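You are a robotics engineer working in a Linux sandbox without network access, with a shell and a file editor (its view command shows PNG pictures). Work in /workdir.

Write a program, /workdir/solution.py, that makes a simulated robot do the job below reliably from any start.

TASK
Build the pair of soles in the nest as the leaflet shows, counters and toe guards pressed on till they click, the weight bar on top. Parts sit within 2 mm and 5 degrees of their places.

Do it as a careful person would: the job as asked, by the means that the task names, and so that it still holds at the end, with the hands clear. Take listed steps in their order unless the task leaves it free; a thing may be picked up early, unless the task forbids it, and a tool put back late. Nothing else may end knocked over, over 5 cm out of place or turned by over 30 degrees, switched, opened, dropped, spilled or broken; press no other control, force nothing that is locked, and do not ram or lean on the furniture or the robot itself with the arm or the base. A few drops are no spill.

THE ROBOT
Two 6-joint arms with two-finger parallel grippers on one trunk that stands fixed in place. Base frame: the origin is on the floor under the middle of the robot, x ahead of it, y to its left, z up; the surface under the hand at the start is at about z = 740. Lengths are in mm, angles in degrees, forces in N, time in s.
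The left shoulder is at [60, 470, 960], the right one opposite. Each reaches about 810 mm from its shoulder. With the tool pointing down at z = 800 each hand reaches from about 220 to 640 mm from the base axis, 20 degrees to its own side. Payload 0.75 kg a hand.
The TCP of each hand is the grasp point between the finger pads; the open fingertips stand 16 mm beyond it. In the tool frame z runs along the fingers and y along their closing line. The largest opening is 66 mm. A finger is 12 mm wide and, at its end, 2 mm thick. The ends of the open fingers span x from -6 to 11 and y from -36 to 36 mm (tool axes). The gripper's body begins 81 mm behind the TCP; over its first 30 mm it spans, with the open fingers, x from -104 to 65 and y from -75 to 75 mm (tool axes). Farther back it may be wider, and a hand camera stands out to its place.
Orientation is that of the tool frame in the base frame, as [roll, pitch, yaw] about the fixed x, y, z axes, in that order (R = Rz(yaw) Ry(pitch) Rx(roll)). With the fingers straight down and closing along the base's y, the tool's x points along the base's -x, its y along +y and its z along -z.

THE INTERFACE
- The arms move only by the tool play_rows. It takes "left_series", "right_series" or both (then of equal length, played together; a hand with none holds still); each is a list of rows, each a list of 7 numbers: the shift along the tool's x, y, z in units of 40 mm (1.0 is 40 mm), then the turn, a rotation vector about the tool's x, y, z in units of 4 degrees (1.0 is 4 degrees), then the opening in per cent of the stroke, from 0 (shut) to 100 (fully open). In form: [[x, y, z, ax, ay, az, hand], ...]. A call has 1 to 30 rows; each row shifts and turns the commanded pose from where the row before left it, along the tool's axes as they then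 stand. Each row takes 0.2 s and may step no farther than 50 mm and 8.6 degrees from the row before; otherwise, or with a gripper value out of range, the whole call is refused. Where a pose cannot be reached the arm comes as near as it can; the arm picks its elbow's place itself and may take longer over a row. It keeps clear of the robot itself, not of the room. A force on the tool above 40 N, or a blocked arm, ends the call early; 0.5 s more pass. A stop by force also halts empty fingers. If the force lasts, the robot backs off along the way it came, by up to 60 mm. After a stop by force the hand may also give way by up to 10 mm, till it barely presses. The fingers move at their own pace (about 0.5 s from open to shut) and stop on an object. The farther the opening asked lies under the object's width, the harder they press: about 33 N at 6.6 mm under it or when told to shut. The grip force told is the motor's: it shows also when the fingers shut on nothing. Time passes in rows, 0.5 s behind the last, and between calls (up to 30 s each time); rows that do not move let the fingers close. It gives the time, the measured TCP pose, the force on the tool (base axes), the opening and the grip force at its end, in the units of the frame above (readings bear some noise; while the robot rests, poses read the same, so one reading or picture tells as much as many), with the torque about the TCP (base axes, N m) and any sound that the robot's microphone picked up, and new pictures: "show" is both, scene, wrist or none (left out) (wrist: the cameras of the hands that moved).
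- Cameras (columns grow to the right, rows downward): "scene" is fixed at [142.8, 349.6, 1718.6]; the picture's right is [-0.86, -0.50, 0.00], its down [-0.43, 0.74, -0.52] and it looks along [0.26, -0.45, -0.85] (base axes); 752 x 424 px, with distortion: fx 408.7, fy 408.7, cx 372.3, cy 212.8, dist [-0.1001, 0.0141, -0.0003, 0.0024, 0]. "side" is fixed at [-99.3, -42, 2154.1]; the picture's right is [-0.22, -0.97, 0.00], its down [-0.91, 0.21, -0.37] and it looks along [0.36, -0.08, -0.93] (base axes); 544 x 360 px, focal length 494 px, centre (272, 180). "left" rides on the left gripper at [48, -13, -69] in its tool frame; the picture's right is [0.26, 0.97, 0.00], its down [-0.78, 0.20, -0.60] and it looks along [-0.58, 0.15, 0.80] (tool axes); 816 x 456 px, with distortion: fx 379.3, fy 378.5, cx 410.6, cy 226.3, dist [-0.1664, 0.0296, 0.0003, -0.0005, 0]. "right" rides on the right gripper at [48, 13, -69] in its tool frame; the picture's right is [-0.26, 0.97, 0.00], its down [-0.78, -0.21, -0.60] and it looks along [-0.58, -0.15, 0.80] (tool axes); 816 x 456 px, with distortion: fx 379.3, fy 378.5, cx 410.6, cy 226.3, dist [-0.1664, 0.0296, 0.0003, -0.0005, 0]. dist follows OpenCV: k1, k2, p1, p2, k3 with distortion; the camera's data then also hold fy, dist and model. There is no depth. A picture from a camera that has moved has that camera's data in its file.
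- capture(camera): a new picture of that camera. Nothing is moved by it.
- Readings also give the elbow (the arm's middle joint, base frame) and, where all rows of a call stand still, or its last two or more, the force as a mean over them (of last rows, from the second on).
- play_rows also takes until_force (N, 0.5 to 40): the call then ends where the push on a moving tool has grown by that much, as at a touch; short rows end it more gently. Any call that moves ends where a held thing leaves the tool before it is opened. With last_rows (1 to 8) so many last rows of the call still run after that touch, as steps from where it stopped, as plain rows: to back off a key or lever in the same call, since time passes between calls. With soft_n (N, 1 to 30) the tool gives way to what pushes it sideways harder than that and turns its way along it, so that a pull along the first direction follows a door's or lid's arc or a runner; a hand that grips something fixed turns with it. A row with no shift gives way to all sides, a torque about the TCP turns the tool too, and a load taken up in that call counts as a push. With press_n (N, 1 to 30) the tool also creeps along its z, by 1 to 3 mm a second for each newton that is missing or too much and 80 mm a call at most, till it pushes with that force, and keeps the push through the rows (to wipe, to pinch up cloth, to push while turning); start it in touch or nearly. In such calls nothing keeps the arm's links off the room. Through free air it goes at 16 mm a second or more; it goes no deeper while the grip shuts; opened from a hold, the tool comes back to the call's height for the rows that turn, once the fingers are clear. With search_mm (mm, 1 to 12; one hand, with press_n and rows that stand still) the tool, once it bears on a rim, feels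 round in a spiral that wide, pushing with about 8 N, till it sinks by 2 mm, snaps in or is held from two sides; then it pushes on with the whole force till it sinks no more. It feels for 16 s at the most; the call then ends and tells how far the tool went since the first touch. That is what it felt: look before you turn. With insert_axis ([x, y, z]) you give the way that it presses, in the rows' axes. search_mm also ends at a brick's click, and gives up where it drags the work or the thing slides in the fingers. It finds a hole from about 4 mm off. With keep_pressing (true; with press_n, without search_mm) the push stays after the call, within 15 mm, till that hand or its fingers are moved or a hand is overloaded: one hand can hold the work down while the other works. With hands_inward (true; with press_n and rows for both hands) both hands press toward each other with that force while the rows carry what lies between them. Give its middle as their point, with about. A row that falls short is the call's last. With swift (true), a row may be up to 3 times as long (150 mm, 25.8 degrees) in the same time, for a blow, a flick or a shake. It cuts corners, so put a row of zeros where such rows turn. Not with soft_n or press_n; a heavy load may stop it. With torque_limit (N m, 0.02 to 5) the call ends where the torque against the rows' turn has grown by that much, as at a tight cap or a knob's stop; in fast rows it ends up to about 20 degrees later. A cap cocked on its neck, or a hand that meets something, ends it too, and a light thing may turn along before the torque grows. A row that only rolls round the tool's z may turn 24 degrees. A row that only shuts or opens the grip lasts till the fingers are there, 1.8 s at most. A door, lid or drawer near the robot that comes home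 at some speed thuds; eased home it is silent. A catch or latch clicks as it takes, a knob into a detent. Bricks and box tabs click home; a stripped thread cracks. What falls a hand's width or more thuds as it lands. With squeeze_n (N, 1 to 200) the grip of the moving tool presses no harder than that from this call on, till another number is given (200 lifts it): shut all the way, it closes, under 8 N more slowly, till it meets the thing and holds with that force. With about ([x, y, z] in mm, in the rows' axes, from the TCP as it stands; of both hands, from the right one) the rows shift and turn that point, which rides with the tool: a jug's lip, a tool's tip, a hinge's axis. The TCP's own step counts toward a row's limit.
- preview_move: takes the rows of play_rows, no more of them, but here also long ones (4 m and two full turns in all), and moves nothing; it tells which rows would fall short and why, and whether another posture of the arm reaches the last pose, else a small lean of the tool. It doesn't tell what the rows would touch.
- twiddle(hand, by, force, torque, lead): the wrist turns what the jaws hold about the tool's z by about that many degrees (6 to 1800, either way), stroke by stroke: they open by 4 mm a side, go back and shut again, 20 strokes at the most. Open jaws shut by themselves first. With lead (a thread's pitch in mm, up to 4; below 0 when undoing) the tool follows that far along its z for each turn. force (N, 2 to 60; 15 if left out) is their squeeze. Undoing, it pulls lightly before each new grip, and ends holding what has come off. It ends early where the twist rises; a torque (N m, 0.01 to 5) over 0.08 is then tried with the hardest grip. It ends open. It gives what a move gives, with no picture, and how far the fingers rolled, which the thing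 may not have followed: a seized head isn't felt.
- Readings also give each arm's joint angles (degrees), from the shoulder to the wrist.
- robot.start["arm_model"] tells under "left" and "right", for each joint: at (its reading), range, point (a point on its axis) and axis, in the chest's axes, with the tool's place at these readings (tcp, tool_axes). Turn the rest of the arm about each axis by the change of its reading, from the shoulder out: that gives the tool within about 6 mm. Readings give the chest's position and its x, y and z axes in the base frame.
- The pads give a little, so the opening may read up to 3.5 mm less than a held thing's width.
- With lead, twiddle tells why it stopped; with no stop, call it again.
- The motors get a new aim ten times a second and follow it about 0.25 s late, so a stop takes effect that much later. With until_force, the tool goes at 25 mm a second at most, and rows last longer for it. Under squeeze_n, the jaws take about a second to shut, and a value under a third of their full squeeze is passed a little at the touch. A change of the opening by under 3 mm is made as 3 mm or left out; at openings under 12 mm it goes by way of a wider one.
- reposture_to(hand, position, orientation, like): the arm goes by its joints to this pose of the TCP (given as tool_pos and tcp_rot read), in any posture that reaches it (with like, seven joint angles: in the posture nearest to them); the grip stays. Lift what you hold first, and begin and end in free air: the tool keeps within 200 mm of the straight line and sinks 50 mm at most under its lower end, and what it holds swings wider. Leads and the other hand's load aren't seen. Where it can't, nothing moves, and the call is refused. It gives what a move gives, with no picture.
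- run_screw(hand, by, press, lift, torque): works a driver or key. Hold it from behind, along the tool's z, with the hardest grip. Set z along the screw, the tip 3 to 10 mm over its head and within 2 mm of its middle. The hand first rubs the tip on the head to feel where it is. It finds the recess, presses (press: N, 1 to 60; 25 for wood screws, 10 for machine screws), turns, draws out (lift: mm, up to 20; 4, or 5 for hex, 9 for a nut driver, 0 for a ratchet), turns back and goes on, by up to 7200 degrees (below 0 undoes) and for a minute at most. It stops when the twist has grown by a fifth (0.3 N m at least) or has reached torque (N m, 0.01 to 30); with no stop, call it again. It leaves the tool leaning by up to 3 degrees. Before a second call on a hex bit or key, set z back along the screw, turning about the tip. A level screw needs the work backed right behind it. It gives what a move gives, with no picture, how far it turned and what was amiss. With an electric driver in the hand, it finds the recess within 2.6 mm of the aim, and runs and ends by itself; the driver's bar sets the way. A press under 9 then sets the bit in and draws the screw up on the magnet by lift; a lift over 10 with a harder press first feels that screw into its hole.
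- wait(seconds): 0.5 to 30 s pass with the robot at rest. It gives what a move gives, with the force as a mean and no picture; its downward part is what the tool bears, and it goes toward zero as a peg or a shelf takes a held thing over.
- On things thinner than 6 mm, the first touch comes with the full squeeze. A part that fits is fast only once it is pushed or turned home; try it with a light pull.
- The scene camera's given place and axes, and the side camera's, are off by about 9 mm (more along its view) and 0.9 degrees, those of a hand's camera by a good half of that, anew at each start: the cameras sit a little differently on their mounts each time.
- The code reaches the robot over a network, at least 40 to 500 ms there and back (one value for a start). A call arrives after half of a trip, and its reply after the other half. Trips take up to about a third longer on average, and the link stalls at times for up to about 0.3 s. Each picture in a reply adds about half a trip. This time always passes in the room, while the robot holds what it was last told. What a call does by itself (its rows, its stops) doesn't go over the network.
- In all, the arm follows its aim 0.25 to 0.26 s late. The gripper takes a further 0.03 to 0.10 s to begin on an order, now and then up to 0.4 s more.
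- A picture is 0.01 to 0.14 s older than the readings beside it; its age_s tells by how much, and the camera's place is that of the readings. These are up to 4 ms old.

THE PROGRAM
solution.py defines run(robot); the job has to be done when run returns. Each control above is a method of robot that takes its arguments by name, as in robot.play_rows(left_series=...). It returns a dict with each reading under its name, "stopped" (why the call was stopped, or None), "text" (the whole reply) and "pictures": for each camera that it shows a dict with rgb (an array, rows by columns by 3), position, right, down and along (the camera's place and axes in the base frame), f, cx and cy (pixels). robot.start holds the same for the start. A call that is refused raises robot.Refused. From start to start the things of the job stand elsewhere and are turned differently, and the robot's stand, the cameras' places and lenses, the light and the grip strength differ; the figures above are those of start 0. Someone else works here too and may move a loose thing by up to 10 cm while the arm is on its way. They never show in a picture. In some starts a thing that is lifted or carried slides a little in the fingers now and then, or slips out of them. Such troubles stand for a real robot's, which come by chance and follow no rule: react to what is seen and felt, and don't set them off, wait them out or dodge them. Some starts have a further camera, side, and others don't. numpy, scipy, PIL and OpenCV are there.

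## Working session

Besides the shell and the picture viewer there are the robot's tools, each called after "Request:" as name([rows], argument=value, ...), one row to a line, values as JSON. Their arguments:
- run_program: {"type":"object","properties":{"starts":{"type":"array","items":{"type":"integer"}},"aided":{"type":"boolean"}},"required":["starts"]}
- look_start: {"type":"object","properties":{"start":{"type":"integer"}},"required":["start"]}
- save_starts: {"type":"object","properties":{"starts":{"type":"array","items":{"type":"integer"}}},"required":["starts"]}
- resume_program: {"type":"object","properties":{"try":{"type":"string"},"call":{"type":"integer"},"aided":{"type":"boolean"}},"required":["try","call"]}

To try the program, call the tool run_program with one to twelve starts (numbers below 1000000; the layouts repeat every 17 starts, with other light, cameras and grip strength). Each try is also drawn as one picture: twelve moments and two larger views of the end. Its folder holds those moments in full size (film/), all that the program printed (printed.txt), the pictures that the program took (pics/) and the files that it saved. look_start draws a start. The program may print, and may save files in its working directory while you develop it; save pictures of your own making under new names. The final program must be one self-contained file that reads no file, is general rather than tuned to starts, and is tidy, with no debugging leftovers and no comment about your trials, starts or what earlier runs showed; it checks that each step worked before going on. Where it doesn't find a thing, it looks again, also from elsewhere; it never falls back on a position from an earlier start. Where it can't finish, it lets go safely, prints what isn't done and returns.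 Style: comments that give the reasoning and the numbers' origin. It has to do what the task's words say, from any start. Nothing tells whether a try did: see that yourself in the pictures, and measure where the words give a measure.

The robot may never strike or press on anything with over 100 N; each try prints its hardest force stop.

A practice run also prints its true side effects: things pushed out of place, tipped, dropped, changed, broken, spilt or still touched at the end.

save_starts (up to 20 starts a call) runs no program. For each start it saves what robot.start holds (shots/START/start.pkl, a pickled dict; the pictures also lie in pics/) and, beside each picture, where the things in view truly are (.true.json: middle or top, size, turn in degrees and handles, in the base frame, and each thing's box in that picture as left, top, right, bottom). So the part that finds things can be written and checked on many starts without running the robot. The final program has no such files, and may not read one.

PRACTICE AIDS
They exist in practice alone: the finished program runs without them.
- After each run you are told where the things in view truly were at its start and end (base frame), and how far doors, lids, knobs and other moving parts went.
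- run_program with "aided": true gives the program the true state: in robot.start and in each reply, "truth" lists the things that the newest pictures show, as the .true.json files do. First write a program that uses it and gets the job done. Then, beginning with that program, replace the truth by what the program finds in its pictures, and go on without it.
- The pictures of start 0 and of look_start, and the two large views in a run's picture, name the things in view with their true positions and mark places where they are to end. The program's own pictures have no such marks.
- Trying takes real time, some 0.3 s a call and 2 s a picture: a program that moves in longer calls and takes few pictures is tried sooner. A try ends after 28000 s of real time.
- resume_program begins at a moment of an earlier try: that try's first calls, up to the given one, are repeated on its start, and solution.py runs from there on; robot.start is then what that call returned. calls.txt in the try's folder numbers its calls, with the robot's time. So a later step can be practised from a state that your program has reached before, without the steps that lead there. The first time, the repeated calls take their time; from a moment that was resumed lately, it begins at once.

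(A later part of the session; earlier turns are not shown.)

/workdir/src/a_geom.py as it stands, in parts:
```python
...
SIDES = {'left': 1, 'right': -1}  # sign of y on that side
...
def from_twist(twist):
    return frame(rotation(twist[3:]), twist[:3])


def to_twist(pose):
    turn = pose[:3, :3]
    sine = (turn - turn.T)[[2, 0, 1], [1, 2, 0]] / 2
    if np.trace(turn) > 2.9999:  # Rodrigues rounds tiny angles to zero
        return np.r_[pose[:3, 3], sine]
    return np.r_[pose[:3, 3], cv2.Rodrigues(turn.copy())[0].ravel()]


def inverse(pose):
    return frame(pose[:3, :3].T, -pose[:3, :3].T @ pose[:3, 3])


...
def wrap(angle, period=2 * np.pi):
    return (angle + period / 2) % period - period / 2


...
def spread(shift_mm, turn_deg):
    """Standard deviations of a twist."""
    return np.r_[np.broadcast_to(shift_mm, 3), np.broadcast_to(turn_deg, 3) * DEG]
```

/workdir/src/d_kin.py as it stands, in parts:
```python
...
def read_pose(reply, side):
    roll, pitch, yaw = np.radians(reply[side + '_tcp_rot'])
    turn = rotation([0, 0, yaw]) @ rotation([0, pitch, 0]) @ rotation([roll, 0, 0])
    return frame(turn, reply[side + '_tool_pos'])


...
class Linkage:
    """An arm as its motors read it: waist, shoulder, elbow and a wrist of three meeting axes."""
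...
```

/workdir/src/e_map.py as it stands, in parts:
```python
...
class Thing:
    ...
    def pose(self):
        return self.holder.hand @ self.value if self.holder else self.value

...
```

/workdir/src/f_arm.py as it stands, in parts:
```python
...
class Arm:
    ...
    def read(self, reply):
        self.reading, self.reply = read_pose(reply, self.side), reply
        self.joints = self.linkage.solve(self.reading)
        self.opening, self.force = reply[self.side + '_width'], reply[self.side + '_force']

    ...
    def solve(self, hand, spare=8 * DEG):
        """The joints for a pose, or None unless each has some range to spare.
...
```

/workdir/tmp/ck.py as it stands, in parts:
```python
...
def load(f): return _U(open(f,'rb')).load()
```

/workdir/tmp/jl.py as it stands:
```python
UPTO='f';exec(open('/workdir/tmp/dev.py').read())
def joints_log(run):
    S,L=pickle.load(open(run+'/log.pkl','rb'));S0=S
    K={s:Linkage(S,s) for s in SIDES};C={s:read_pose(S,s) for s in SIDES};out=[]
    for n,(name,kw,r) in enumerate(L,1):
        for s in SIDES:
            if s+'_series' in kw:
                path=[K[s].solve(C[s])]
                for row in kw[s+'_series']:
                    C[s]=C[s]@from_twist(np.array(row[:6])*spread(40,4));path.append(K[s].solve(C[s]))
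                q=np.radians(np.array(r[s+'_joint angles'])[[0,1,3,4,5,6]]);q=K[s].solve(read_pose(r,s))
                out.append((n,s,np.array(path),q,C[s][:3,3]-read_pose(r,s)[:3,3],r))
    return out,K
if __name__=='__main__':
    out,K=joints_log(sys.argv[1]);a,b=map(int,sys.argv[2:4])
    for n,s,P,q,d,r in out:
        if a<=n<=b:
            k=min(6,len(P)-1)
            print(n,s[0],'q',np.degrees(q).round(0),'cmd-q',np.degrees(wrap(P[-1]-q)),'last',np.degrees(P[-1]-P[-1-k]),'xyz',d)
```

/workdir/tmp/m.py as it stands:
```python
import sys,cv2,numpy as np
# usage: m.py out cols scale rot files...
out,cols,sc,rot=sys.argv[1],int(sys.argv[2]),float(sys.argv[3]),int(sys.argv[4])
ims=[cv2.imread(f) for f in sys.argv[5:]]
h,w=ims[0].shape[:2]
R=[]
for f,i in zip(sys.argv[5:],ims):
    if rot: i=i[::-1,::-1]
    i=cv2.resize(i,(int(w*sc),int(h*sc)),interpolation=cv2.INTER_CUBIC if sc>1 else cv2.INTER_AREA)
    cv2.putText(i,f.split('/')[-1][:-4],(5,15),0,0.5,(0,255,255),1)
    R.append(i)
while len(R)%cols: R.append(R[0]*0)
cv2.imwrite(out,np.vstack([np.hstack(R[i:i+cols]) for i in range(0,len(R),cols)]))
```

```bash
cd /workdir; cat > tmp/tx.py <<'E'
import pickle,sys
S,L=pickle.load(open(sys.argv[1]+'/log.pkl','rb'));side=sys.argv[2];off=int(sys.argv[5]) if len(sys.argv)>5 else 0
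for n in range(int(sys.argv[3]),int(sys.argv[4])+1):
    name,kw,r=L[n-1-off]
    if name=='capture': continue
    print(n,{k:(v if 'series' not in k else len(v)) for k,v in kw.items() if k!='insert_axis'},r[side+'_tool_pos'],r[side+'_tcp_rot'],r[side+'_joint angles'],r[side+'_force'],r[side+'_width'],[l for l in r['text'].split('\n') if not l.startswith(('left_','right_','chest','time_s'))])
E
python tmp/tx.py runs/012_start6 left 61 73 | cut -c1-700; python tmp/m.py tmp/a.png 2 0.9 0 runs/012_start6/o/00{37,46,62,69}.jpg
```

```text
61 {'left_series': 15, 'show': 'wrist'} [295.3, 51.0, 784.3] [-179.9, -8.8, 3.7] [64.0, 37.2, 0.0, 89.9, -10.7, 50.1, -105.7] [0.7, -1.3, 3.4] 35.6 ["left joints allow a turn about the tool's z of: [70.0, -280.0]"]
62 {'left_series': 6, 'show': 'wrist'} [296.6, 53.1, 772.3] [176.4, -12.4, 3.4] [64.6, 36.4, 0.0, 95.2, -15.5, 41.3, -101.4] [2.2, -2.7, 4.1] 35.6 ["left joints allow a turn about the tool's z of: [70.0, -270.0]"]
63 {'left_series': 6} [294.9, 51.9, 773.2] [176.2, -12.6, 3.5] [64.9, 36.3, 0.0, 95.3, -15.7, 41.2, -100.9] [0.2, -1.2, 3.9] 35.6 ["left joints allow a turn about the tool's z of: [70.0, -270.0]"]
64 {'left_series': 6} [295.6, 52.9, 773.3] [176.4, -12.7, 3.4] [64.9, 36.2, 0.0, 95.3, -16.0, 41.4, -100.7] [-0.8, 0.1, 3.6] 35.6 ["left joints allow a turn about the tool's z of: [70.0, -270.0]"]
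65 {'left_series': 6} [295.5, 51.8, 772.7] [176.0, -12.7, 3.7] [64.9, 36.3, 0.0, 95.4, -15.9, 40.9, -100.6] [-1.8, 1.3, 2.6] 35.6 ["left joints allow a turn about the tool's z of: [70.0, -270.0]"]
66 {'left_series': 3} [296.7, 52.1, 767.8] [176.0, -12.7, 3.6] [64.7, 36.9, 0.0, 95.4, -16.0, 40.2, -100.6] [-5.8, 7.0, 9.0] 35.6 ["left joints allow a turn about the tool's z of: [70.0, -270.0]"]
67 {'left_series': 2} [296.9, 52.0, 767.8] [175.9, -12.7, 3.6] [64.7, 36.9, 0.0, 95.4, -16.0, 40.2, -100.6] [-4.3, 6.1, 11.0] 35.6 ["left joints allow a turn about the tool's z of: [70.0, -270.0]"]
68 {'left_series': 3, 'press_n': 5, 'search_mm': 3} [296.8, 51.9, 766.7] [175.6, -12.9, 3.8] [64.7, 37.0, 0.0, 95.7, -16.3, 39.6, -100.1] [0.8, -2.6, 6.9] 35.6 ["left hand out of reach, approached as far as the arm can: row 1, 3 (row 1: the arm would meet the robot's body; short by 0.0 mm and 0.0 degrees)", "left joints allow a turn about the tool's z of: [0.0, -270.0]", 'the left tool went since the first touch: [0.1, -0.2, -1.2]']
70 {'left_series': 1} [296.4, 48.7, 767.4] [174.9, -13.0, 3.7] [64.9, 37.0, 0.0, 95.5, -16.3, 39.1, -100.1] [2.8, -3.9, 1.9] 57.0 ["left joints allow a turn about the tool's z of: [0.0, -270.0]"]
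71 {'left_series': 1} [297.7, 48.8, 767.9] [174.3, -12.6, 6.0] [64.7, 36.9, 0.0, 95.4, -16.0, 39.1, -98.3] [-1.3, 5.5, 4.4] 57.4 ["left joints allow a turn about the tool's z of: [70.0, -270.0]", 'stops so far: 1, the hardest at 48 N', 'stopped in row 1 (left hand): the force on the tool passed its limit at 48 N (the readings are from after the stop); the commanded pose is now the measured one']
72 {'left_series': 30} [297.7, 46.8, 768.6] [173.9, -12.2, 6.3] [64.5, 37.0, 0.0, 95.2, -15.2, 39.0, -98.8] [2.6, -4.8, 1.1] 61.4 ["left joints allow a turn about the tool's z of: [70.0, -270.0]", 'stops so far: 2, the hardest at 58 N', 'stopped in row 3 (left hand): the force on the tool passed its limit at 58 N (the readings are from after the stop); the commanded pose is now the measured one']
73 {'left_series': 30} [297.9, 47.0, 769.0] [173.9, -11.8, 6.6] [64.4, 36.9, 0.0, 95.0, -14.5, 39.2, -99.1] [1.0, -2.8, -1.4] 61.1 ["left joints allow a turn about the tool's z of: [70.0, -270.0]", 'stops so far: 3, the hardest at 58 N', 'stopped in row 3 (left hand): the force on the tool passed its limit at 46 N (the readings are from after the stop); the commanded pose is now the measured one']
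```

View /workdir/tmp/a.png

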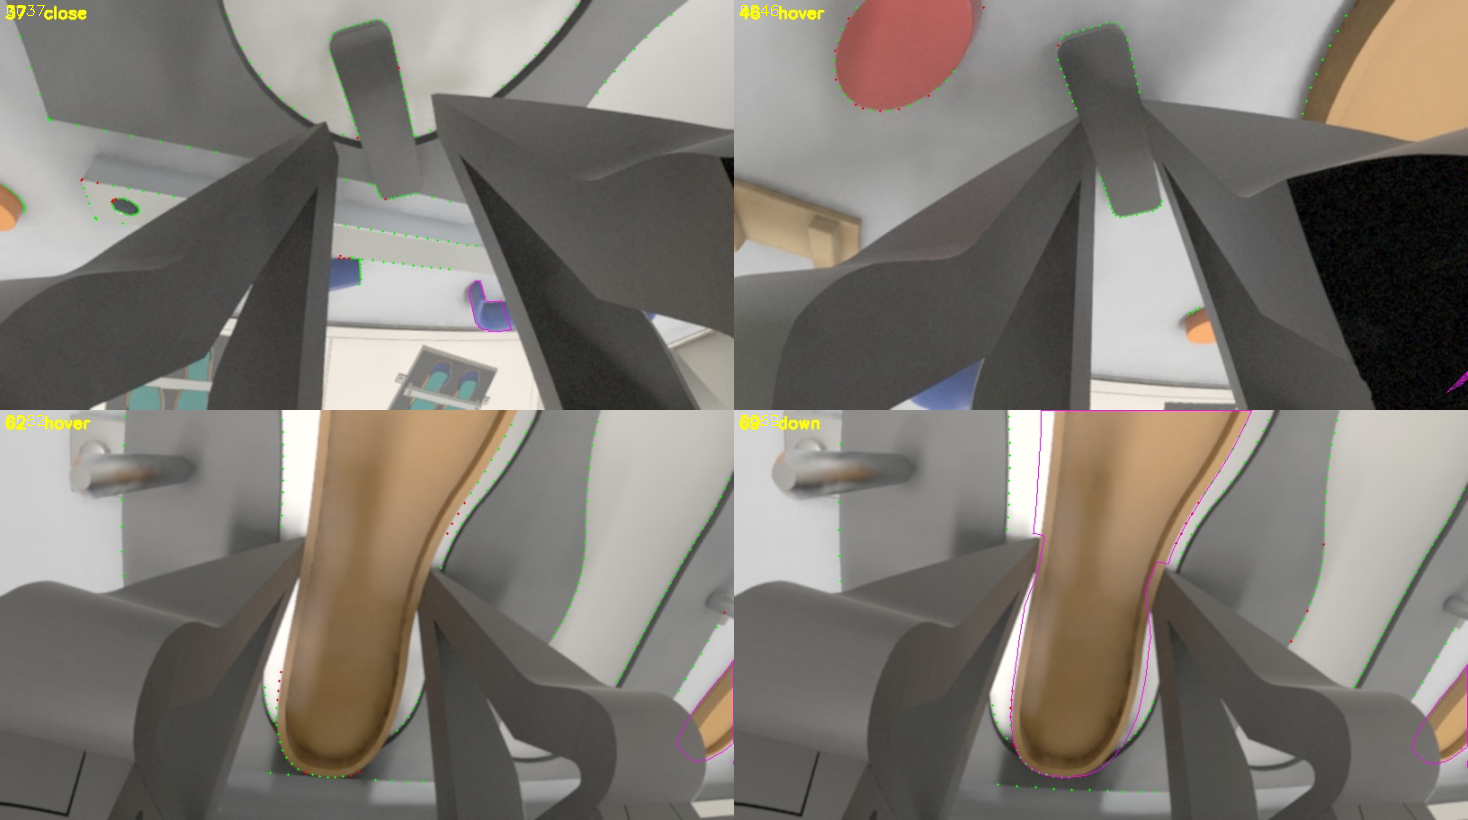

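```bash
cd /workdir; f(){ grep -vE "settle|  lower| view | lifted| close " $1 | sed -E "s/'time_s: [0-9.]+', //; s/\"(left|right) joints allow[^\"]*\",? ?//; s/ +/ /g; s/\(([0-9]+), ([0-9]+)\)/\1:\2/" | cut -c1-230; }; f runs/012_start5/out.txt | tail -n +20 | awk '!/hover/ || (++n%2==0)' | sed -E 's/hover ([0-9:]+) \[[^]]*\]/hover \1/' | head -190
```

```text
 34 142 outsole left [328.56 108.81 740.24] cost 4.89 left -20.0
 38 185 grip 44.5 51.0 5.6 [ 0.02 -0.27 -1.36] [-0.7, 1.6, 3.4]
 41 193 hover 29:31 off [-0.16 -1.77 7.93 0.07 -0.07 -0.12] 35.7
 45 202 first [ 0.68 -1.95 0.04 -0.38 -0.17 0.25]
 46 202 down [ 0.68 -1.95 0.04 -0.38 -0.17 0.25] 35.7
 49 208 after 84:89 [ 0.96 -0.6 -0.35 -0.09 -0.12 -0.39] [323.9 -55.78 747.61]
 49 208 outsole right [ 301.76 -326.49 740.22] cost 0.77 right 10.0
 54 230 SETBACK it is not where it was
 54 230 outsole right [ 272.7 -322.91 740.13] cost 0.77 right 10.0
 58 243 grip 40.1 51.0 9.2 [-0.44 -0.17 -0.51] [-0.7, 0.0, 2.5]
 61 251 hover 67:67 off [-1.61 -3.2 4.74 0.23 -3.56 0.06] 35.7
 64 257 first [ 2.83 3.66 0.58 0.74 -0.26 0.05]
 65 257 down [ 2.83 3.66 0.58 0.74 -0.26 0.05] 35.7
 68 263 after 73:73 [ 3.99 1.36 1.48 1.32 -1.05 1.94] [ 326.44 -153.57 749.45]
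 68 263 midsole left [310.7 215.61 739.98] cost 4.58 left -20.0
 75 286 grip 41.5 41.8 14.6 [ 0.32 -0.31 -0.55] [0.5, -1.4, 6.5]
 78 294 hover 100:106 off [-0.46 -2.17 11.03 -0.34 -0.13 -0.01] 41.5
 82 303 first [ 1. 1.07 1.96 0.22 -0.14 0.13]
 83 303 down [ 1. 1.07 1.96 0.22 -0.14 0.13] 41.5
 86 310 after 221:221 [ 0.91 0.27 2.06 0.34 -1.44 -0.11] [324.05 -54.42 753.83]
 86 310 midsole right [ 291.77 -435.56 739.93] cost 0.01 right 0.0
 91 326 grip 41.5 41.8 14.3 [-0.5 0.28 -0.83] [2.6, -1.5, 3.8]
 94 335 hover 209:209 off [-0.87 -0.63 9.06 -0.39 0.1 0.08] 41.5
 97 342 first [-0.24 0.13 -0.05 0.01 0.01 -0.03]
 98 342 down [-0.24 0.13 -0.05 0.01 0.01 -0.03] 41.5
 101 348 after 241:241 [-0.74 -0.46 -0.03 -0.06 -0.17 0.06] [ 326.18 -154.26 753.95]
 101 348 shank left [561.98 404.32 739.72] cost 4.55 left -20.0
 108 369 grip 12.6 14.0 30.6 [-0.28 0.01 0.5 ] [-13.0, 3.9, 4.1]
 111 380 hover 38:43 off [-1.04 2.59 5.12 0.43 -1.27 -0.59] 12.6
 116 390 first [ 2.34 -1.5 1.74 -0.2 -0.56 -0.07]
 117 390 down [ 2.34 -1.5 1.74 -0.2 -0.56 -0.07] 12.6
 120 396 after 24:58 [-0.24 0.53 -1.29 -1.52 1.51 -0.3 ] [310.71 -50.71 762.29]
 120 396 shank right [ 547.22 -498.3 739.55] cost 0.39 right 0.0
 128 420 grip 12.9 14.0 31.3 [-0.81 0.41 -1.01] [-4.4, 1.1, 7.7]
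 131 430 hover 41:43 off [-1.6 -1.64 7.58 -0.12 -0.17 0.05] 12.9
 135 438 first [ 2.21 1.06 3.52 0.07 -0.07 -0.25]
 136 438 down [ 2.21 1.06 3.52 0.07 -0.07 -0.25] 12.9
 139 446 after 21:70 [ 2.1 0.95 0.22 0.05 -0.07 -0.21] [ 315.09 -157.61 764.13]
 139 446 heel cushion left [506.86 153.14 740.05] cost 0.31 left -10.0
 144 463 grip 28.2 30.0 14.1 [-0.44 -0.74 -2.54] [-5.3, 4.2, 2.1]
 147 472 hover 25:29 off [-0.56 0.1 12.75 -0.03 -0.3 -0.08] 28.2
 149 475 first [-0.71 0.04 5.66 -0.04 -0.31 -0.15]
 150 493 search [ 3.66 -1.31 5. -0.39 1.01 -0.77] [-3.6, -7.4, 3.2] None ['the left tool went since the first touch: [4.9, 1.4, -0.6]']
 151 493 down [ 3.66 -1.31 5. -0.39 1.01 -0.77] 28.2
 154 499 after 7:16 [ 6.36 -2.2 -0.94 -1.97 0.65 -0.78] [262.51 -53.31 757.05]
 154 499 heel cushion right [ 492.21 -398.95 740.01] cost 0.03 right 0.0
 161 521 grip 28.2 30.0 13.4 [-0.76 0.37 0.02] [-3.0, -0.8, 4.0]
 164 530 hover 26:28 off [-0.86 -3.18 11.26 0.38 0.28 0.27] 28.2
 166 534 first [-0.95 0.15 4.72 -0.12 0.27 0.28]
 167 534 down [-0.95 0.15 4.72 -0.12 0.27 0.28] 28.2
 170 541 after 25:26 [-0.69 -0.43 -0.71 -1.07 0.57 0.33] [ 257.06 -156.67 758.2 ]
 170 541 side pad left [556.81 177.4 739.99] cost 1.0 left -20.0
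 178 563 grip 19.4 21.0 13.3 [-0.37 0.5 -1.05] [-5.9, 3.2, 3.5]
 181 572 hover 27:27 off [ 1.15 1.63 11.04 -0.02 -0.12 -0.17] 19.4
 185 580 first [-0.46 -1.56 4.08 -0.2 -0.06 0.12]
 186 580 down [-0.46 -1.56 4.08 -0.2 -0.06 0.12] 19.4
 189 586 after 16:23 [-0.51 -1.21 -0.36 -2.21 5.88 0.04] [365.71 -39.77 759.64]
 189 586 side pad right [ 443.82 -489.93 739.97] cost 0.01 right 0.0
 195 604 grip 19.4 21.0 14.5 [-1.55 0.39 -1.67] [-4.3, 0.3, 2.2]
 198 613 hover 26:26 off [-0.37 -2.05 11.23 -0.82 -0.27 -0.19] 19.4
 203 623 first [ 0.22 0.09 5.66 0.07 -0.15 0. ]
 204 625 slide [ 0.3 0.14 5.66 0.07 -0.15 0. ] [-0.19 0.38 2.5 ] [-2.5, -1.1, 10.2]
 205 626 slide [ 0.26 0.23 5.66 0.07 -0.15 0. ] [-0.63 0.77 2.5 ] [-2.9, -1.2, 11.7]
 206 627 slide [ 0.26 0.23 5.66 0.07 -0.15 0. ] [-1.07 0.9 2.5 ] [-2.5, -2.5, 10.7]
 207 628 slide [ 0.21 0.32 5.66 0.07 -0.15 0. ] [-1.51 1.04 2.5 ] [-2.6, -2.7, 10.7]
 208 630 slide [ 0.3 0.36 5.55 0.07 -0.15 0. ] [-1.95 0.92 2.5 ] [1.3, 0.5, 11.5]
 209 631 slide [ 0.21 0.35 5.56 0.17 -0.14 -0. ] [-2.64 0.81 2.5 ] [1.4, 0.9, 12.4]
 210 632 slide [ 0.16 0.44 5.56 0.17 -0.14 0.1 ] [-3.09 0.7 2.5 ] [1.4, -0.2, 11.8]
 211 634 slide [ 0.16 0.44 5.56 0.17 -0.14 0.1 ] [-3.53 0.33 2.5 ] [3.8, 3.5, 12.8]
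 212 635 slide [ 0.24 0.41 5.56 0.38 -0.23 0.1 ] [-3.98 -0.03 2.5 ] [4.6, 2.9, 14.6]
 213 636 slide [ 0.24 0.41 5.56 0.38 -0.23 0.1 ] [-4.43 -0.14 2.5 ] [4.8, 3.3, 13.3]
 214 637 slide [ 0.16 0.4 5.57 0.48 -0.23 0.1 ] [-4.89 -0.25 2.5 ] [6.0, 2.4, 13.9]
 215 639 slide [ 0.18 0.4 5.57 0.48 -0.33 0.1 ] [-5.1 -0.36 2.5 ] [3.5, 2.8, 11.9]
 216 640 slide [ 0.1 0.35 5.57 0.48 -0.33 0.1 ] [-5.3 -0.47 2.5 ] [5.7, 2.8, 13.1]
 217 641 slide [ 0.1 0.35 5.57 0.48 -0.33 0.1 ] [-5.26 -0.58 2.5 ] [4.8, 1.3, 11.8]
 218 641 down [ 0.1 0.35 5.57 0.48 -0.33 0.1 ] 19.4
 221 648 after 23:28 [ 0.45 -0.75 -0.2 -0.22 -0.71 0.06] [ 368.13 -170.03 760.49]
 221 648 ball pad left [654.71 150.49 739.9 ] cost 15.51 left 35.0
 228 669 grip 19.4 21.0 15.1 [ 0.14 0.94 -2.18] [-1.9, 1.0, 3.8]
 233 692 hover 28:28 off [-0.64 2.04 11.27 0.63 -0.8 -0.35] 19.4
 236 698 first [ 1.35 -1.71 5.32 -0.41 0.03 0.02]
 237 698 down [ 1.35 -1.71 5.32 -0.41 0.03 0.02] 19.4
 240 703 after 40:40 [ 0.69 -1.12 -1.99 -0.42 1.55 2.36] [375.52 -71.96 757.7 ]
 240 703 ball pad right [ 624.76 -486.81 739.88] cost 0.88 right -10.0
 246 724 grip 19.4 21.0 13.6 [ 0.72 0.6 -2.26] [4.3, 0.1, 2.9]
 249 733 hover 27:27 off [ 0.36 1.64 10.14 0.06 0.12 0.11] 19.4
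 251 738 first [-0.27 -0.36 4.45 0.17 -0.28 -0.01]
 252 738 down [-0.27 -0.36 4.45 0.17 -0.28 -0.01] 19.4
 255 745 after 26:27 [-0.02 0.19 -1.34 1.12 -1.45 1.63] [ 376.06 -136.84 760.32]
 255 745 toe guard left [528.44 -26.16 740.03] cost 5.97 right -35.0
 261 760 grip 3.7 3.4 31.1 [ 0.98 -1.08 -1.43] [-0.8, -1.9, 3.1]
 264 768 hover 0:28 off [ 2.05 2.28 14.37 0.61 -0.71 -0.29] 3.7
 268 777 first [ 2.14 1.63 4.83 0.42 -0.18 -0.2 ]
 269 777 down [ 2.14 1.63 4.83 0.42 -0.18 -0.2 ] 3.7
 ## stopped stopped in row 7 (right hand): the force on the tool passed its limit at 40 N (the readings are from after the stop); the commanded pose is now the measured one
 271 780 press [ 6.51 6.52 -2.03 1.69 -1.35 0.21] [-1.7, -0.9, 1.2] ['stops so far: 1, the hardest at 40 N', 'stopped in row 7 (right hand): the force on the tool passed its limit at 40 N (the readings are from after the stop); th
 274 787 after 17:38 [ 4.3 5.49 -3.61 -1.15 7.2 5.47] [409.13 -50.68 756.09]
 274 787 toe guard right [ 607.71 -414.99 740.01] cost 2.34 right 20.0
 278 800 grip 3.4 3.4 30.7 [-1.09 -0.1 -1.37] [-3.7, -0.7, 3.6]
 282 818 hover 32:44 off [ 0.11 -0.44 13.07 -0.42 0.15 0.73] 3.4
 285 825 first [ 0.19 0.52 0.73 0.15 -0. 0.45]
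 286 825 down [ 0.19 0.52 0.73 0.15 -0. 0.45] 3.4
 ## heard: snap
 ## stopped stopped in row 5 (right hand): the force on the tool passed its limit at 40 N (the readings are from after the stop); the commanded pose is now the measured one
 288 828 press [ 1.1 1.4 -0.88 0.66 -0.6 1.09] [-5.1, -4.2, 6.6] ['heard: snap', 'stops so far: 2, the hardest at 40 N', 'stopped in row 5 (right hand): the force on the tool passed its limit at 40 N (the readings are from after t
 291 834 after 76:88 [ 0.54 0.44 0.98 1.11 -0.57 3.06] [ 407.34 -150.27 762.87]
 291 834 heel counter left [533.18 80.45 739.97] cost 4.71 left -28.0
 301 863 grip 4.4 3.4 30.9 [-0.32 -0.12 -1.13] [-9.2, 9.4, 4.8]
 304 873 hover 0:50 off [ 0.08 -0.1 13.89 -0.05 -0. -0.37] 4.4
 307 879 first [ 0.02 -3.44 8.2 -1.1 0.19 0.15]
 308 896 search [-2.95 2.9 -0.19 -1.55 -0.12 1.1 ] [2.2, -13.4, 4.6] None ['the left tool went since the first touch: [-3.5, 6.1, -8.7]', 'stops so far: 2, the hardest at 40 N']
 309 896 down [-2.95 2.9 -0.19 -1.55 -0.12 1.1 ] 4.8
 311 899 press [-3.24 2.44 -1.23 -2.13 -0.26 0.93] [-6.6, 7.1, 21.1] ["left hand out of reach, approached as far as the arm can: row 3 (row 3: the arm would meet the robot's body; short by 0.0 mm and 0.0 degrees)", 'stops so far: 
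 314 905 after 0:48 [-3.28 2.56 -1.27 -2.15 -0.29 0.81] [250.94 -51.71 756.41]
 314 905 heel counter right [ 486.54 -306.88 740.07] cost 0.52 right 0.0
 319 922 grip 3.7 3.4 31.1 [-1.55 -0.13 -1.08] [-2.2, -1.2, 3.2]
 323 935 hover 48:50 off [-0.75 0.52 12.31 0.31 -0.17 0.19] 3.4
 324 938 first [-0.11 0.45 0.85 0.21 -0.15 0.38]
 325 938 down [-0.11 0.45 0.85 0.21 -0.15 0.38] 3.4
 ## heard: snap
 327 944 press [ 0.53 3.55 -1.44 0.97 -0.42 0.27] [-5.6, -6.5, 29.5] ['heard: snap', 'stops so far: 2, the hardest at 40 N']
 330 950 after 55:63 [ 0.36 1.03 -0.66 -0.16 -0.08 -0.47] [ 257.21 -155.99 758.4 ]
 330 950 insole left [370.89 345.49 750.63] cost 4.32 left -20.0
 336 967 grip 40.8 40.3 13.5 [ 0.4 0.74 -1.05] [-1.0, 2.0, 5.7]
 339 977 hover 28:29 off [ 1.7 1.34 4.35 0.25 -0.26 0.13] 40.8
 343 986 first [0.56 0.26 0.37 0.16 0.14 0.2 ]
 344 986 down [0.56 0.26 0.37 0.16 0.14 0.2 ] 40.8
 347 992 after 84:90 [ 0.41 0.34 0.59 -0.93 1.3 -0.13] [324.59 -54.83 767.13]
 347 992 insole right [ 296.18 -523.29 750.27] cost 1.76 right -10.0
 352 1007 grip 41.1 40.3 13.3 [-0.34 -0.04 -1.02] [2.8, -0.3, 4.8]
 355 1017 hover 33:35 off [ 0.83 -0.72 2.86 -1.21 -0.13 -0.35] 40.8
 360 1028 first [ 0.5 0.55 1.19 0.31 -0.2 -0.39]
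 361 1028 down [ 0.5 0.55 1.19 0.31 -0.2 -0.39] 40.8
 364 1034 after 87:95 [-0.22 -0.8 1.29 0.43 0.83 -0.43] [ 326.45 -155.14 769.58]
 364 1034 weight bar None [ 473. -105.05 739.72] cost 0.3 right -10.0
 368 1047 grip 21.8 22.0 31.2 [ 1.03 -0.4 -0.1 ] [2.3, 1.3, 8.1]
 371 1055 hover 44:46 off [ 0.41 0.74 30.48 0.02 -0.09 0.19] 21.8
 372 1058 first [ 0.28 0.75 1.16 -0.09 -0.11 0.17]
 373 1058 down [ 0.28 0.75 1.16 -0.09 -0.11 0.17] 21.8
 376 1065 after 86:89 [ 0.35 0.19 -0.12 -0.76 -0.99 0.27] [ 323.53 -104.45 770.04]
cpu 136.829193008 sim 1065.1
```

```bash
cd /workdir; python tmp/m.py tmp/a.png 3 0.66 0 runs/012_start5/o/0{116,117,120,139,147,151,154,218,221,264,269,274,304,314,376}.jpg 2>/dev/null || python tmp/m.py tmp/a.png 3 0.66 0 runs/012_start5/o/0{111,117,120,139,147,151,154,218,221,264,269,274,304,314,376}.jpg
```

```text
(no output)
```

View /workdir/tmp/a.png

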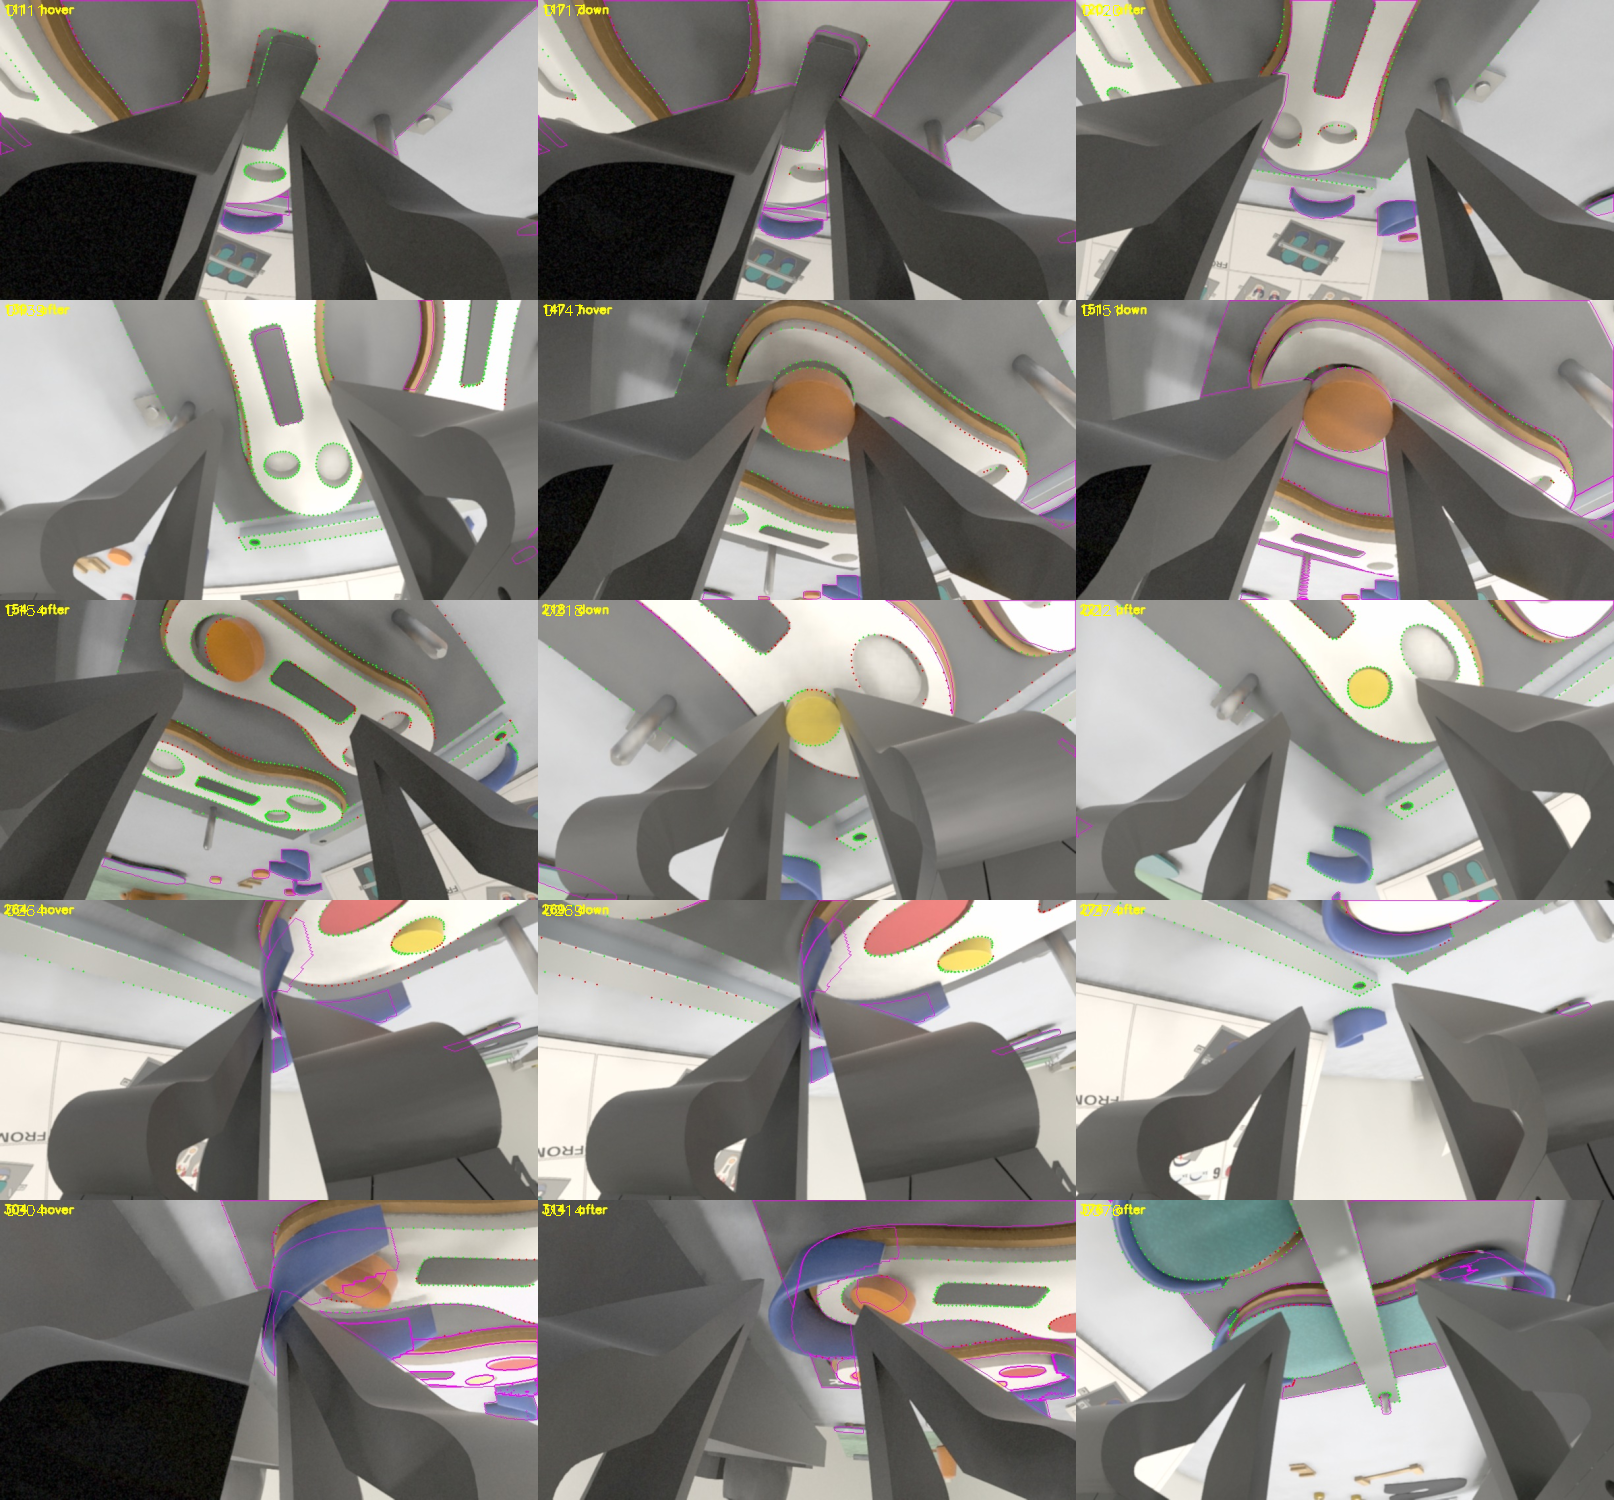

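```bash
cd /workdir; f(){ grep -vE "settle|  lower| view | lifted| close | down " $1 | sed -E "s/'time_s: [0-9.]+', //; s/\"(left|right) joints allow[^\"]*\",? ?//; s/ +/ /g; s/\(([0-9]+), ([0-9]+)\)/\1:\2/" | cut -c1-170; }; f runs/012_start4/out.txt | tail -n +20 | awk '!/hover/ || (++n%2==0)' | sed -E 's/hover ([0-9:]+) \[[^]]*\]/hover \1/' | grep -vE "slide|hover" | head -120; python - <<'E'
import pickle,glob
for f in glob.glob('runs/012*/log.pkl'):
    for n,(name,kw,r) in enumerate(pickle.load(open(f,'rb'))[1],1):
        if 'out of reach' in r.get('text',''): print(f,n,[k for k in kw])
E
```

```text
 34 125 outsole left [310.83 214.35 740.42] cost 0.76 left 10.0
 38 165 grip 38.2 51.0 13.9 [-0.35 0.16 -1.35] [1.0, -1.0, 2.9]
 46 180 first [ 0.83 -2.46 -0.22 -0.51 -0.2 0.09]
 50 184 after 84:84 [-0.41 -0.54 -0.4 -0.27 -0.03 -0.67] [320.03 43.5 747.53]
 50 184 outsole right [ 309.33 -233.54 740.32] cost 1.76 right 10.0
 61 213 grip 36.4 51.0 12.8 [-0.74 -1.67 1.37] [0.8, 0.8, 5.1]
 69 228 first [ 0.99 0.32 1.11 0.01 -0.04 -0.04]
 74 234 after 79:79 [ 2.18 0.79 1.56 1.57 -1.12 1.78] [322.24 -56.21 749.49]
 74 234 midsole left [261.97 307.76 739.87] cost 0.01 left 0.0
 80 253 SETBACK it is not where it was
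 80 253 midsole left [266.57 210.73 740.03] cost 0.01 left 0.0
 84 263 grip 41.6 41.8 12.6 [-0.37 -0.61 -0.63] [-2.4, 2.1, 4.5]
 90 276 first [ 1.39 -0.57 3.34 -0.15 -0.13 0.04]
 94 281 after 256:256 [ 1.4 -2.15 4.01 -6.83 -0.56 -0.91] [320.83 44.1 755.73]
 94 281 midsole right [ 294.62 -325.36 739.89] cost 0.01 right 0.0
 99 295 grip 41.6 41.8 12.6 [-0.66 -0.11 -1.15] [-3.3, -2.1, 6.4]
 105 307 first [ 1.19 2.59 6.02 0.51 -0.4 0.09]
 116 317 after 248:248 [-2.1 -1.56 -1.83 -1.44 0.95 -1.03] [320.4 -56.02 751.52]
 116 317 shank left [555.77 458.16 739.31] cost 0.56 left -10.0
 122 333 grip 12.7 14.0 33.2 [-0.24 0.07 -0.83] [-10.7, -0.2, 5.0]
 127 345 first [ 0.12 -0.59 3.71 -0.13 -0.14 0.02]
 131 350 after 7:70 [ 0.19 -0.18 0.37 -0.14 -0.19 -0.01] [307.96 49.18 765. ]
 131 350 shank right [452.94 -14.06 749.14] cost inf None None
 131 350 SETBACK no arm can take it there
 131 350 shank right [452.94 -14.06 749.14] cost inf None None
 131 350 SETBACK no arm can take it there
 131 350 shank right [452.94 -14.06 749.14] cost inf None None
 131 350 SETBACK no arm can take it there
 131 350 shank right [452.94 -14.06 749.14] cost inf None None
 131 350 SETBACK no arm can take it there
 131 350 heel cushion left [522.12 162.57 739.93] cost 0.32 left -10.0
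 138 366 grip 28.1 30.0 15.5 [-2.2 0.77 -2.95] [4.9, -2.4, 5.2]
 143 376 first [-0.4 0.16 5.75 -0.21 0.03 0.5 ]
 144 393 search [-0.87 1.42 5.2 -1.12 -0.64 0.26] [2.4, -3.6, 8.6] None ['the left tool went since the first touch: [-0.7, 1.6, -0.8]']
 148 398 after 22:22 [-0.98 2.73 -1.9 1.15 -1.94 0.28] [251.86 47.64 758.42]
 148 398 heel cushion right [ 547.79 -141.61 739.96] cost 1.01 right -20.0
 153 413 grip 28.1 30.0 15.1 [-1.69 -0.9 -2.07] [-0.6, -0.6, 3.4]
 158 423 first [-0.34 -0.7 11.83 -0.47 -0.22 0.05]
 176 439 after 13:22 [-2.59 -1.5 2.52 -6.38 4.87 -0.23] [250.79 -58.72 760.05]
 176 439 side pad left [445.56 484.38 739.8 ] cost 0.27 left -10.0
 181 454 grip 19.2 21.0 12.5 [-0.26 -1. -1.83] [0.6, -0.5, 3.2]
 187 467 first [ 0.74 -0.67 3.54 -0.17 0.02 -0.17]
 191 472 after 10:23 [-0.32 -0.25 -0.8 -3.22 -1.74 -0.22] [361.82 59.66 759.01]
 191 472 side pad right [ 562.48 -254.76 739.98] cost 0.8 right 10.0
 198 492 grip 19.2 21.0 15.6 [-0.33 -0.91 -0.8 ] [-2.4, -0.6, 4.1]
 205 506 first [-0.48 -0.06 4.03 0.02 -0.02 0.53]
 209 510 after 27:32 [-0.4 0.02 -1.29 1.45 2.4 0.67] [361.41 -70.75 756.49]
 209 510 ball pad left [386.36 470.89 740.11] cost 0.29 left 0.0
 215 529 grip 19.5 21.0 15.5 [-0.2 0.31 -0.53] [-1.7, 0.7, 3.8]
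 223 550 first [-1.13 1.68 4.02 0.11 0.12 0.07]
 227 554 after 27:29 [-1.52 0.01 -2.5 3.45 2.61 0.45] [372.65 28.44 761.39]
 227 554 ball pad right [ 573.43 -328.34 740.06] cost 0.34 right -10.0
 233 572 grip 19.5 21.0 12.8 [-0.3 -0.17 -1.23] [-1.6, -0.9, 3.3]
 238 583 first [-1.22 -1.08 5.46 -0.31 0.12 -0.23]
 242 587 after 24:25 [-0.25 -0.68 -1.24 -1.65 -0.79 1.39] [370.57 -38.12 756.74]
 242 587 toe guard left [527.22 73.77 740.04] cost 4.57 left -28.0
 248 604 grip 3.1 3.4 33.3 [ 0.1 0.53 -1.13] [-0.1, 0.7, 3.4]
 254 617 first [ 0.68 -1.69 0.26 -0.39 -0.04 -0.49]
 257 622 press [13.05 -8.02 -8.22 -2.96 -2.46 -0.66] [-9.4, 16.8, 28.0] []
 260 627 after 0:18 [13.37 -7.54 -8.27 -2.98 -2.45 -0.58] [413.94 35.46 755.06]
 260 627 toe guard right [532.47 -22.16 739.98] cost 4.33 right -35.0
 267 647 grip 3.4 3.4 33.4 [-0.44 -0.55 0.19] [-8.5, -7.4, 3.3]
 273 658 first [ 1.67 -1.15 1.61 0.1 -0.11 -0.54]
 ## heard: snap
 ## stopped stopped in row 8 (right hand): the force on the tool passed its limit at 40 N (the readings are from after the stop); the commanded pose is now the measured o
 276 661 press [ 5.39 3.5 -2.29 1.3 -1.89 0.72] [-2.9, -3.8, 5.9] ['heard: snap', 'stops so far: 1, the hardest at 40 N', 'stopped in row 8 (right hand): the force on the
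 279 666 after 29:43 [ 3.91 4.34 -4.89 6.09 -3.83 -1.68] [404.47 -50.9 753.08]
 279 666 heel counter left [485.17 276.48 739.98] cost 0.95 left 0.0
 287 687 grip 3.9 3.4 32.8 [ 0.27 -0.22 -0.61] [1.6, -0.3, 5.4]
 292 700 first [-1.03 0.38 0.22 0.1 0.17 -0.07]
 ## heard: snap
 295 705 press [ 0.97 -5.13 -8.42 -1.38 -0.4 0.23] [-4.3, 11.9, 27.6] ['heard: snap', 'stops so far: 1, the hardest at 40 N']
 298 710 after 33:59 [ 1.25 -0.61 -3.19 6.21 0.86 -0.62] [251.19 43.71 757.52]
 298 710 heel counter right [ 487.95 -261.45 740.04] cost 0.36 right 0.0
 304 729 grip 3.4 3.4 32.8 [-1.06 -0.85 -1.6 ] [-8.1, -4.2, 2.8]
 308 740 first [-0.78 -1.15 0.67 -0.27 -0.13 0.16]
 311 745 press [-0.09 3.65 -1.05 0.95 -0.19 -0.29] [-7.1, -13.6, 28.9] ['stops so far: 1, the hardest at 40 N']
 ## stopped stopped in row 5 (right hand): the arm was blocked (arm near the robot's body); the commanded pose is now the measured one
 314 749 SETBACK stopped in row 5 (right hand): the arm was blocked (arm near the robot's body); the commanded pose is now the measured one
 314 749 heel counter right [251.39 -51.3 756.73] cost 0.0 right 0.0
 318 758 grip 3.4 3.4 32.7 [-0.81 -0.32 -1.09] [-0.3, -2.1, 4.5]
 323 766 first [-0.64 -1. 0.89 -0.07 0.24 0.23]
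 ## heard: snap
 326 771 press [ 0.38 2.46 -0.35 0.74 -0.12 -0.31] [-6.9, -16.1, 26.4] ['heard: snap', 'stops so far: 2, the hardest at 40 N']
 329 776 after 55:60 [ 0.28 0.46 -0.23 0.48 -0. -0.15] [251.19 -54.65 757.57]
 329 776 insole left [265.63 410.38 750.54] cost 0.01 left 0.0
 334 790 grip 41.1 40.3 13.1 [-0.47 0.62 -1.55] [-0.8, -0.2, 4.0]
 339 801 first [ 0.52 -0.95 0.44 -0.19 0.04 0.18]
 343 806 after 82:104 [-1.37 -0.37 -1.61 7.14 1.24 -1.18] [318.33 44.61 767.49]
 343 806 insole right [ 292.57 -425.31 750.19] cost 0.01 right 0.0
 348 819 grip 41.1 40.3 12.0 [-0.96 0.17 -0.57] [1.3, 0.5, 3.8]
 354 832 first [-0.63 0.58 1.48 0.01 0.11 0.03]
 358 836 after 91:100 [-0.94 -1.06 1.53 -0. 0.65 -0.25] [320.08 -55.98 767.33]
 358 836 weight bar None [470.33 -3.75 739.6 ] cost inf None None
 358 836 SETBACK no arm can take it there
 358 836 weight bar None [470.33 -3.75 739.6 ] cost inf None None
 358 836 SETBACK no arm can take it there
 358 836 weight bar None [470.33 -3.75 739.6 ] cost inf None None
 358 836 SETBACK no arm can take it there
 358 836 weight bar None [470.33 -3.75 739.6 ] cost inf None None
 358 836 SETBACK no arm can take it there
cpu 142.803216298 sim 835.8
runs/012_start6/log.pkl 68 ['left_series', 'press_n', 'search_mm', 'insert_axis']
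runs/012_start4/log.pkl 57 ['right_series']
runs/012_start4/log.pkl 157 ['right_series']
runs/012_start4/log.pkl 258 ['left_series']
runs/012_start5/log.pkl 310 ['left_series', 'press_n', 'insert_axis']
```

```bash
cd /workdir; cat > tmp/stiff.py <<'E'
exec(open('/workdir/tmp/jl.py').read().split("if __name__")[0])
def jac(K,q):
    T=K.pose(q);J=[]
    for d in np.eye(6)*1e-5:
        U=K.pose(q+d);J.append(np.r_[(U-T)[:3,3]/1000,T[:3,:3]@to_twist(inverse(T)@U)[3:]]/1e-5)
    return np.array(J).T
import pickle
for run in ('runs/012_start5','runs/012_start4','runs/010_start7','runs/010_start5'):
    S,L=pickle.load(open(run+'/log.pkl','rb'));first=min([n for n,(a,kw,r) in enumerate(L,1) if 'press_n' in kw or r.get('stopped')]+[999])
    bad={s:min([n for n,(a,kw,r) in enumerate(L,1) if s+'_series' in kw and ('press_n' in kw or r.get('stopped'))]+[999]) for s in SIDES}
    S2,L2=S,L
    K={s:Linkage(S,s) for s in SIDES};C={s:read_pose(S,s) for s in SIDES};D={s:[] for s in SIDES}
    for n,(name,kw,r) in enumerate(L,1):
        for s in SIDES:
            if s+'_series' in kw and n<bad[s]:
                for row in kw[s+'_series']: C[s]=C[s]@from_twist(np.array(row[:6])*spread(40,4))
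                q=K[s].solve(read_pose(r,s));c=K[s].solve(C[s])
                if c is None: continue
                tau=jac(K[s],q).T@np.r_[r[s+'_force'],r[s+'_wrist_torque']]
                D[s].append(np.r_[np.degrees(wrap(c-q)),tau])
    for s in SIDES:
        A=np.array(D[s]);o=[]
        for j in range(6):
            p=np.polyfit(A[:,j],A[:,6+j],1);o.append('%.2f %+.2f (%.2f, sd e %.2f)'%(-p[0],p[1],np.std(A[:,6+j]-np.polyval(p,A[:,j])),A[:,j].std()))
        print(run[-10:],s,len(A),' | '.join(o))
E
python tmp/stiff.py
```

```text
012_start5 left 75 -0.16 +0.20 (0.52, sd e 0.21) | 1.25 -0.30 (1.06, sd e 0.79) | 2.15 -0.01 (1.68, sd e 0.45) | 0.07 +0.01 (0.20, sd e 0.68) | 0.99 +0.45 (1.19, sd e 0.38) | 0.01 -0.01 (0.04, sd e 0.49)
012_start5 right 139 0.38 -0.01 (0.33, sd e 0.20) | 1.23 -1.16 (1.57, sd e 0.74) | 2.36 -0.02 (1.40, sd e 0.40) | 0.02 +0.01 (0.11, sd e 0.87) | 0.98 -0.10 (0.79, sd e 0.34) | -0.01 +0.00 (0.03, sd e 0.77)
012_start4 left 77 0.07 +0.12 (0.33, sd e 0.16) | 1.36 -0.59 (0.91, sd e 0.79) | 2.21 -0.65 (1.23, sd e 0.41) | -0.00 +0.01 (0.12, sd e 0.63) | 1.02 +0.34 (0.83, sd e 0.33) | -0.00 -0.01 (0.04, sd e 0.47)
012_start4 right 131 0.28 -0.01 (0.34, sd e 0.20) | 0.38 -0.35 (2.07, sd e 1.50) | 1.27 -0.50 (2.07, sd e 0.71) | 0.00 +0.04 (0.14, sd e 2.35) | 0.15 -0.16 (1.04, sd e 1.01) | -0.00 +0.01 (0.05, sd e 2.43)
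010_start7 left 46 0.09 -0.07 (0.30, sd e 0.19) | 1.65 -0.42 (0.70, sd e 0.67) | 1.30 -0.10 (1.32, sd e 0.38) | 0.12 -0.01 (0.14, sd e 0.41) | 0.34 +0.05 (0.67, sd e 0.28) | 0.00 -0.01 (0.03, sd e 0.37)
010_start7 right 35 0.34 -0.07 (0.34, sd e 0.16) | 0.87 -1.14 (0.92, sd e 0.49) | 1.34 -0.35 (1.37, sd e 0.48) | 0.03 +0.00 (0.12, sd e 0.37) | 0.95 -0.03 (0.80, sd e 0.33) | 0.01 +0.02 (0.03, sd e 0.30)
010_start5 left 47 -0.10 +0.04 (0.32, sd e 0.18) | 1.56 -0.27 (0.82, sd e 0.71) | 2.04 -0.51 (1.07, sd e 0.31) | 0.14 -0.01 (0.15, sd e 0.58) | 0.69 -0.04 (0.58, sd e 0.30) | 0.00 -0.02 (0.03, sd e 0.50)
010_start5 right 43 0.31 -0.02 (0.25, sd e 0.22) | 1.08 -0.56 (0.86, sd e 0.66) | 2.11 +0.08 (0.95, sd e 0.27) | 0.05 +0.05 (0.11, sd e 0.72) | 0.31 -0.21 (0.53, sd e 0.29) | 0.01 +0.01 (0.03, sd e 0.68)
```

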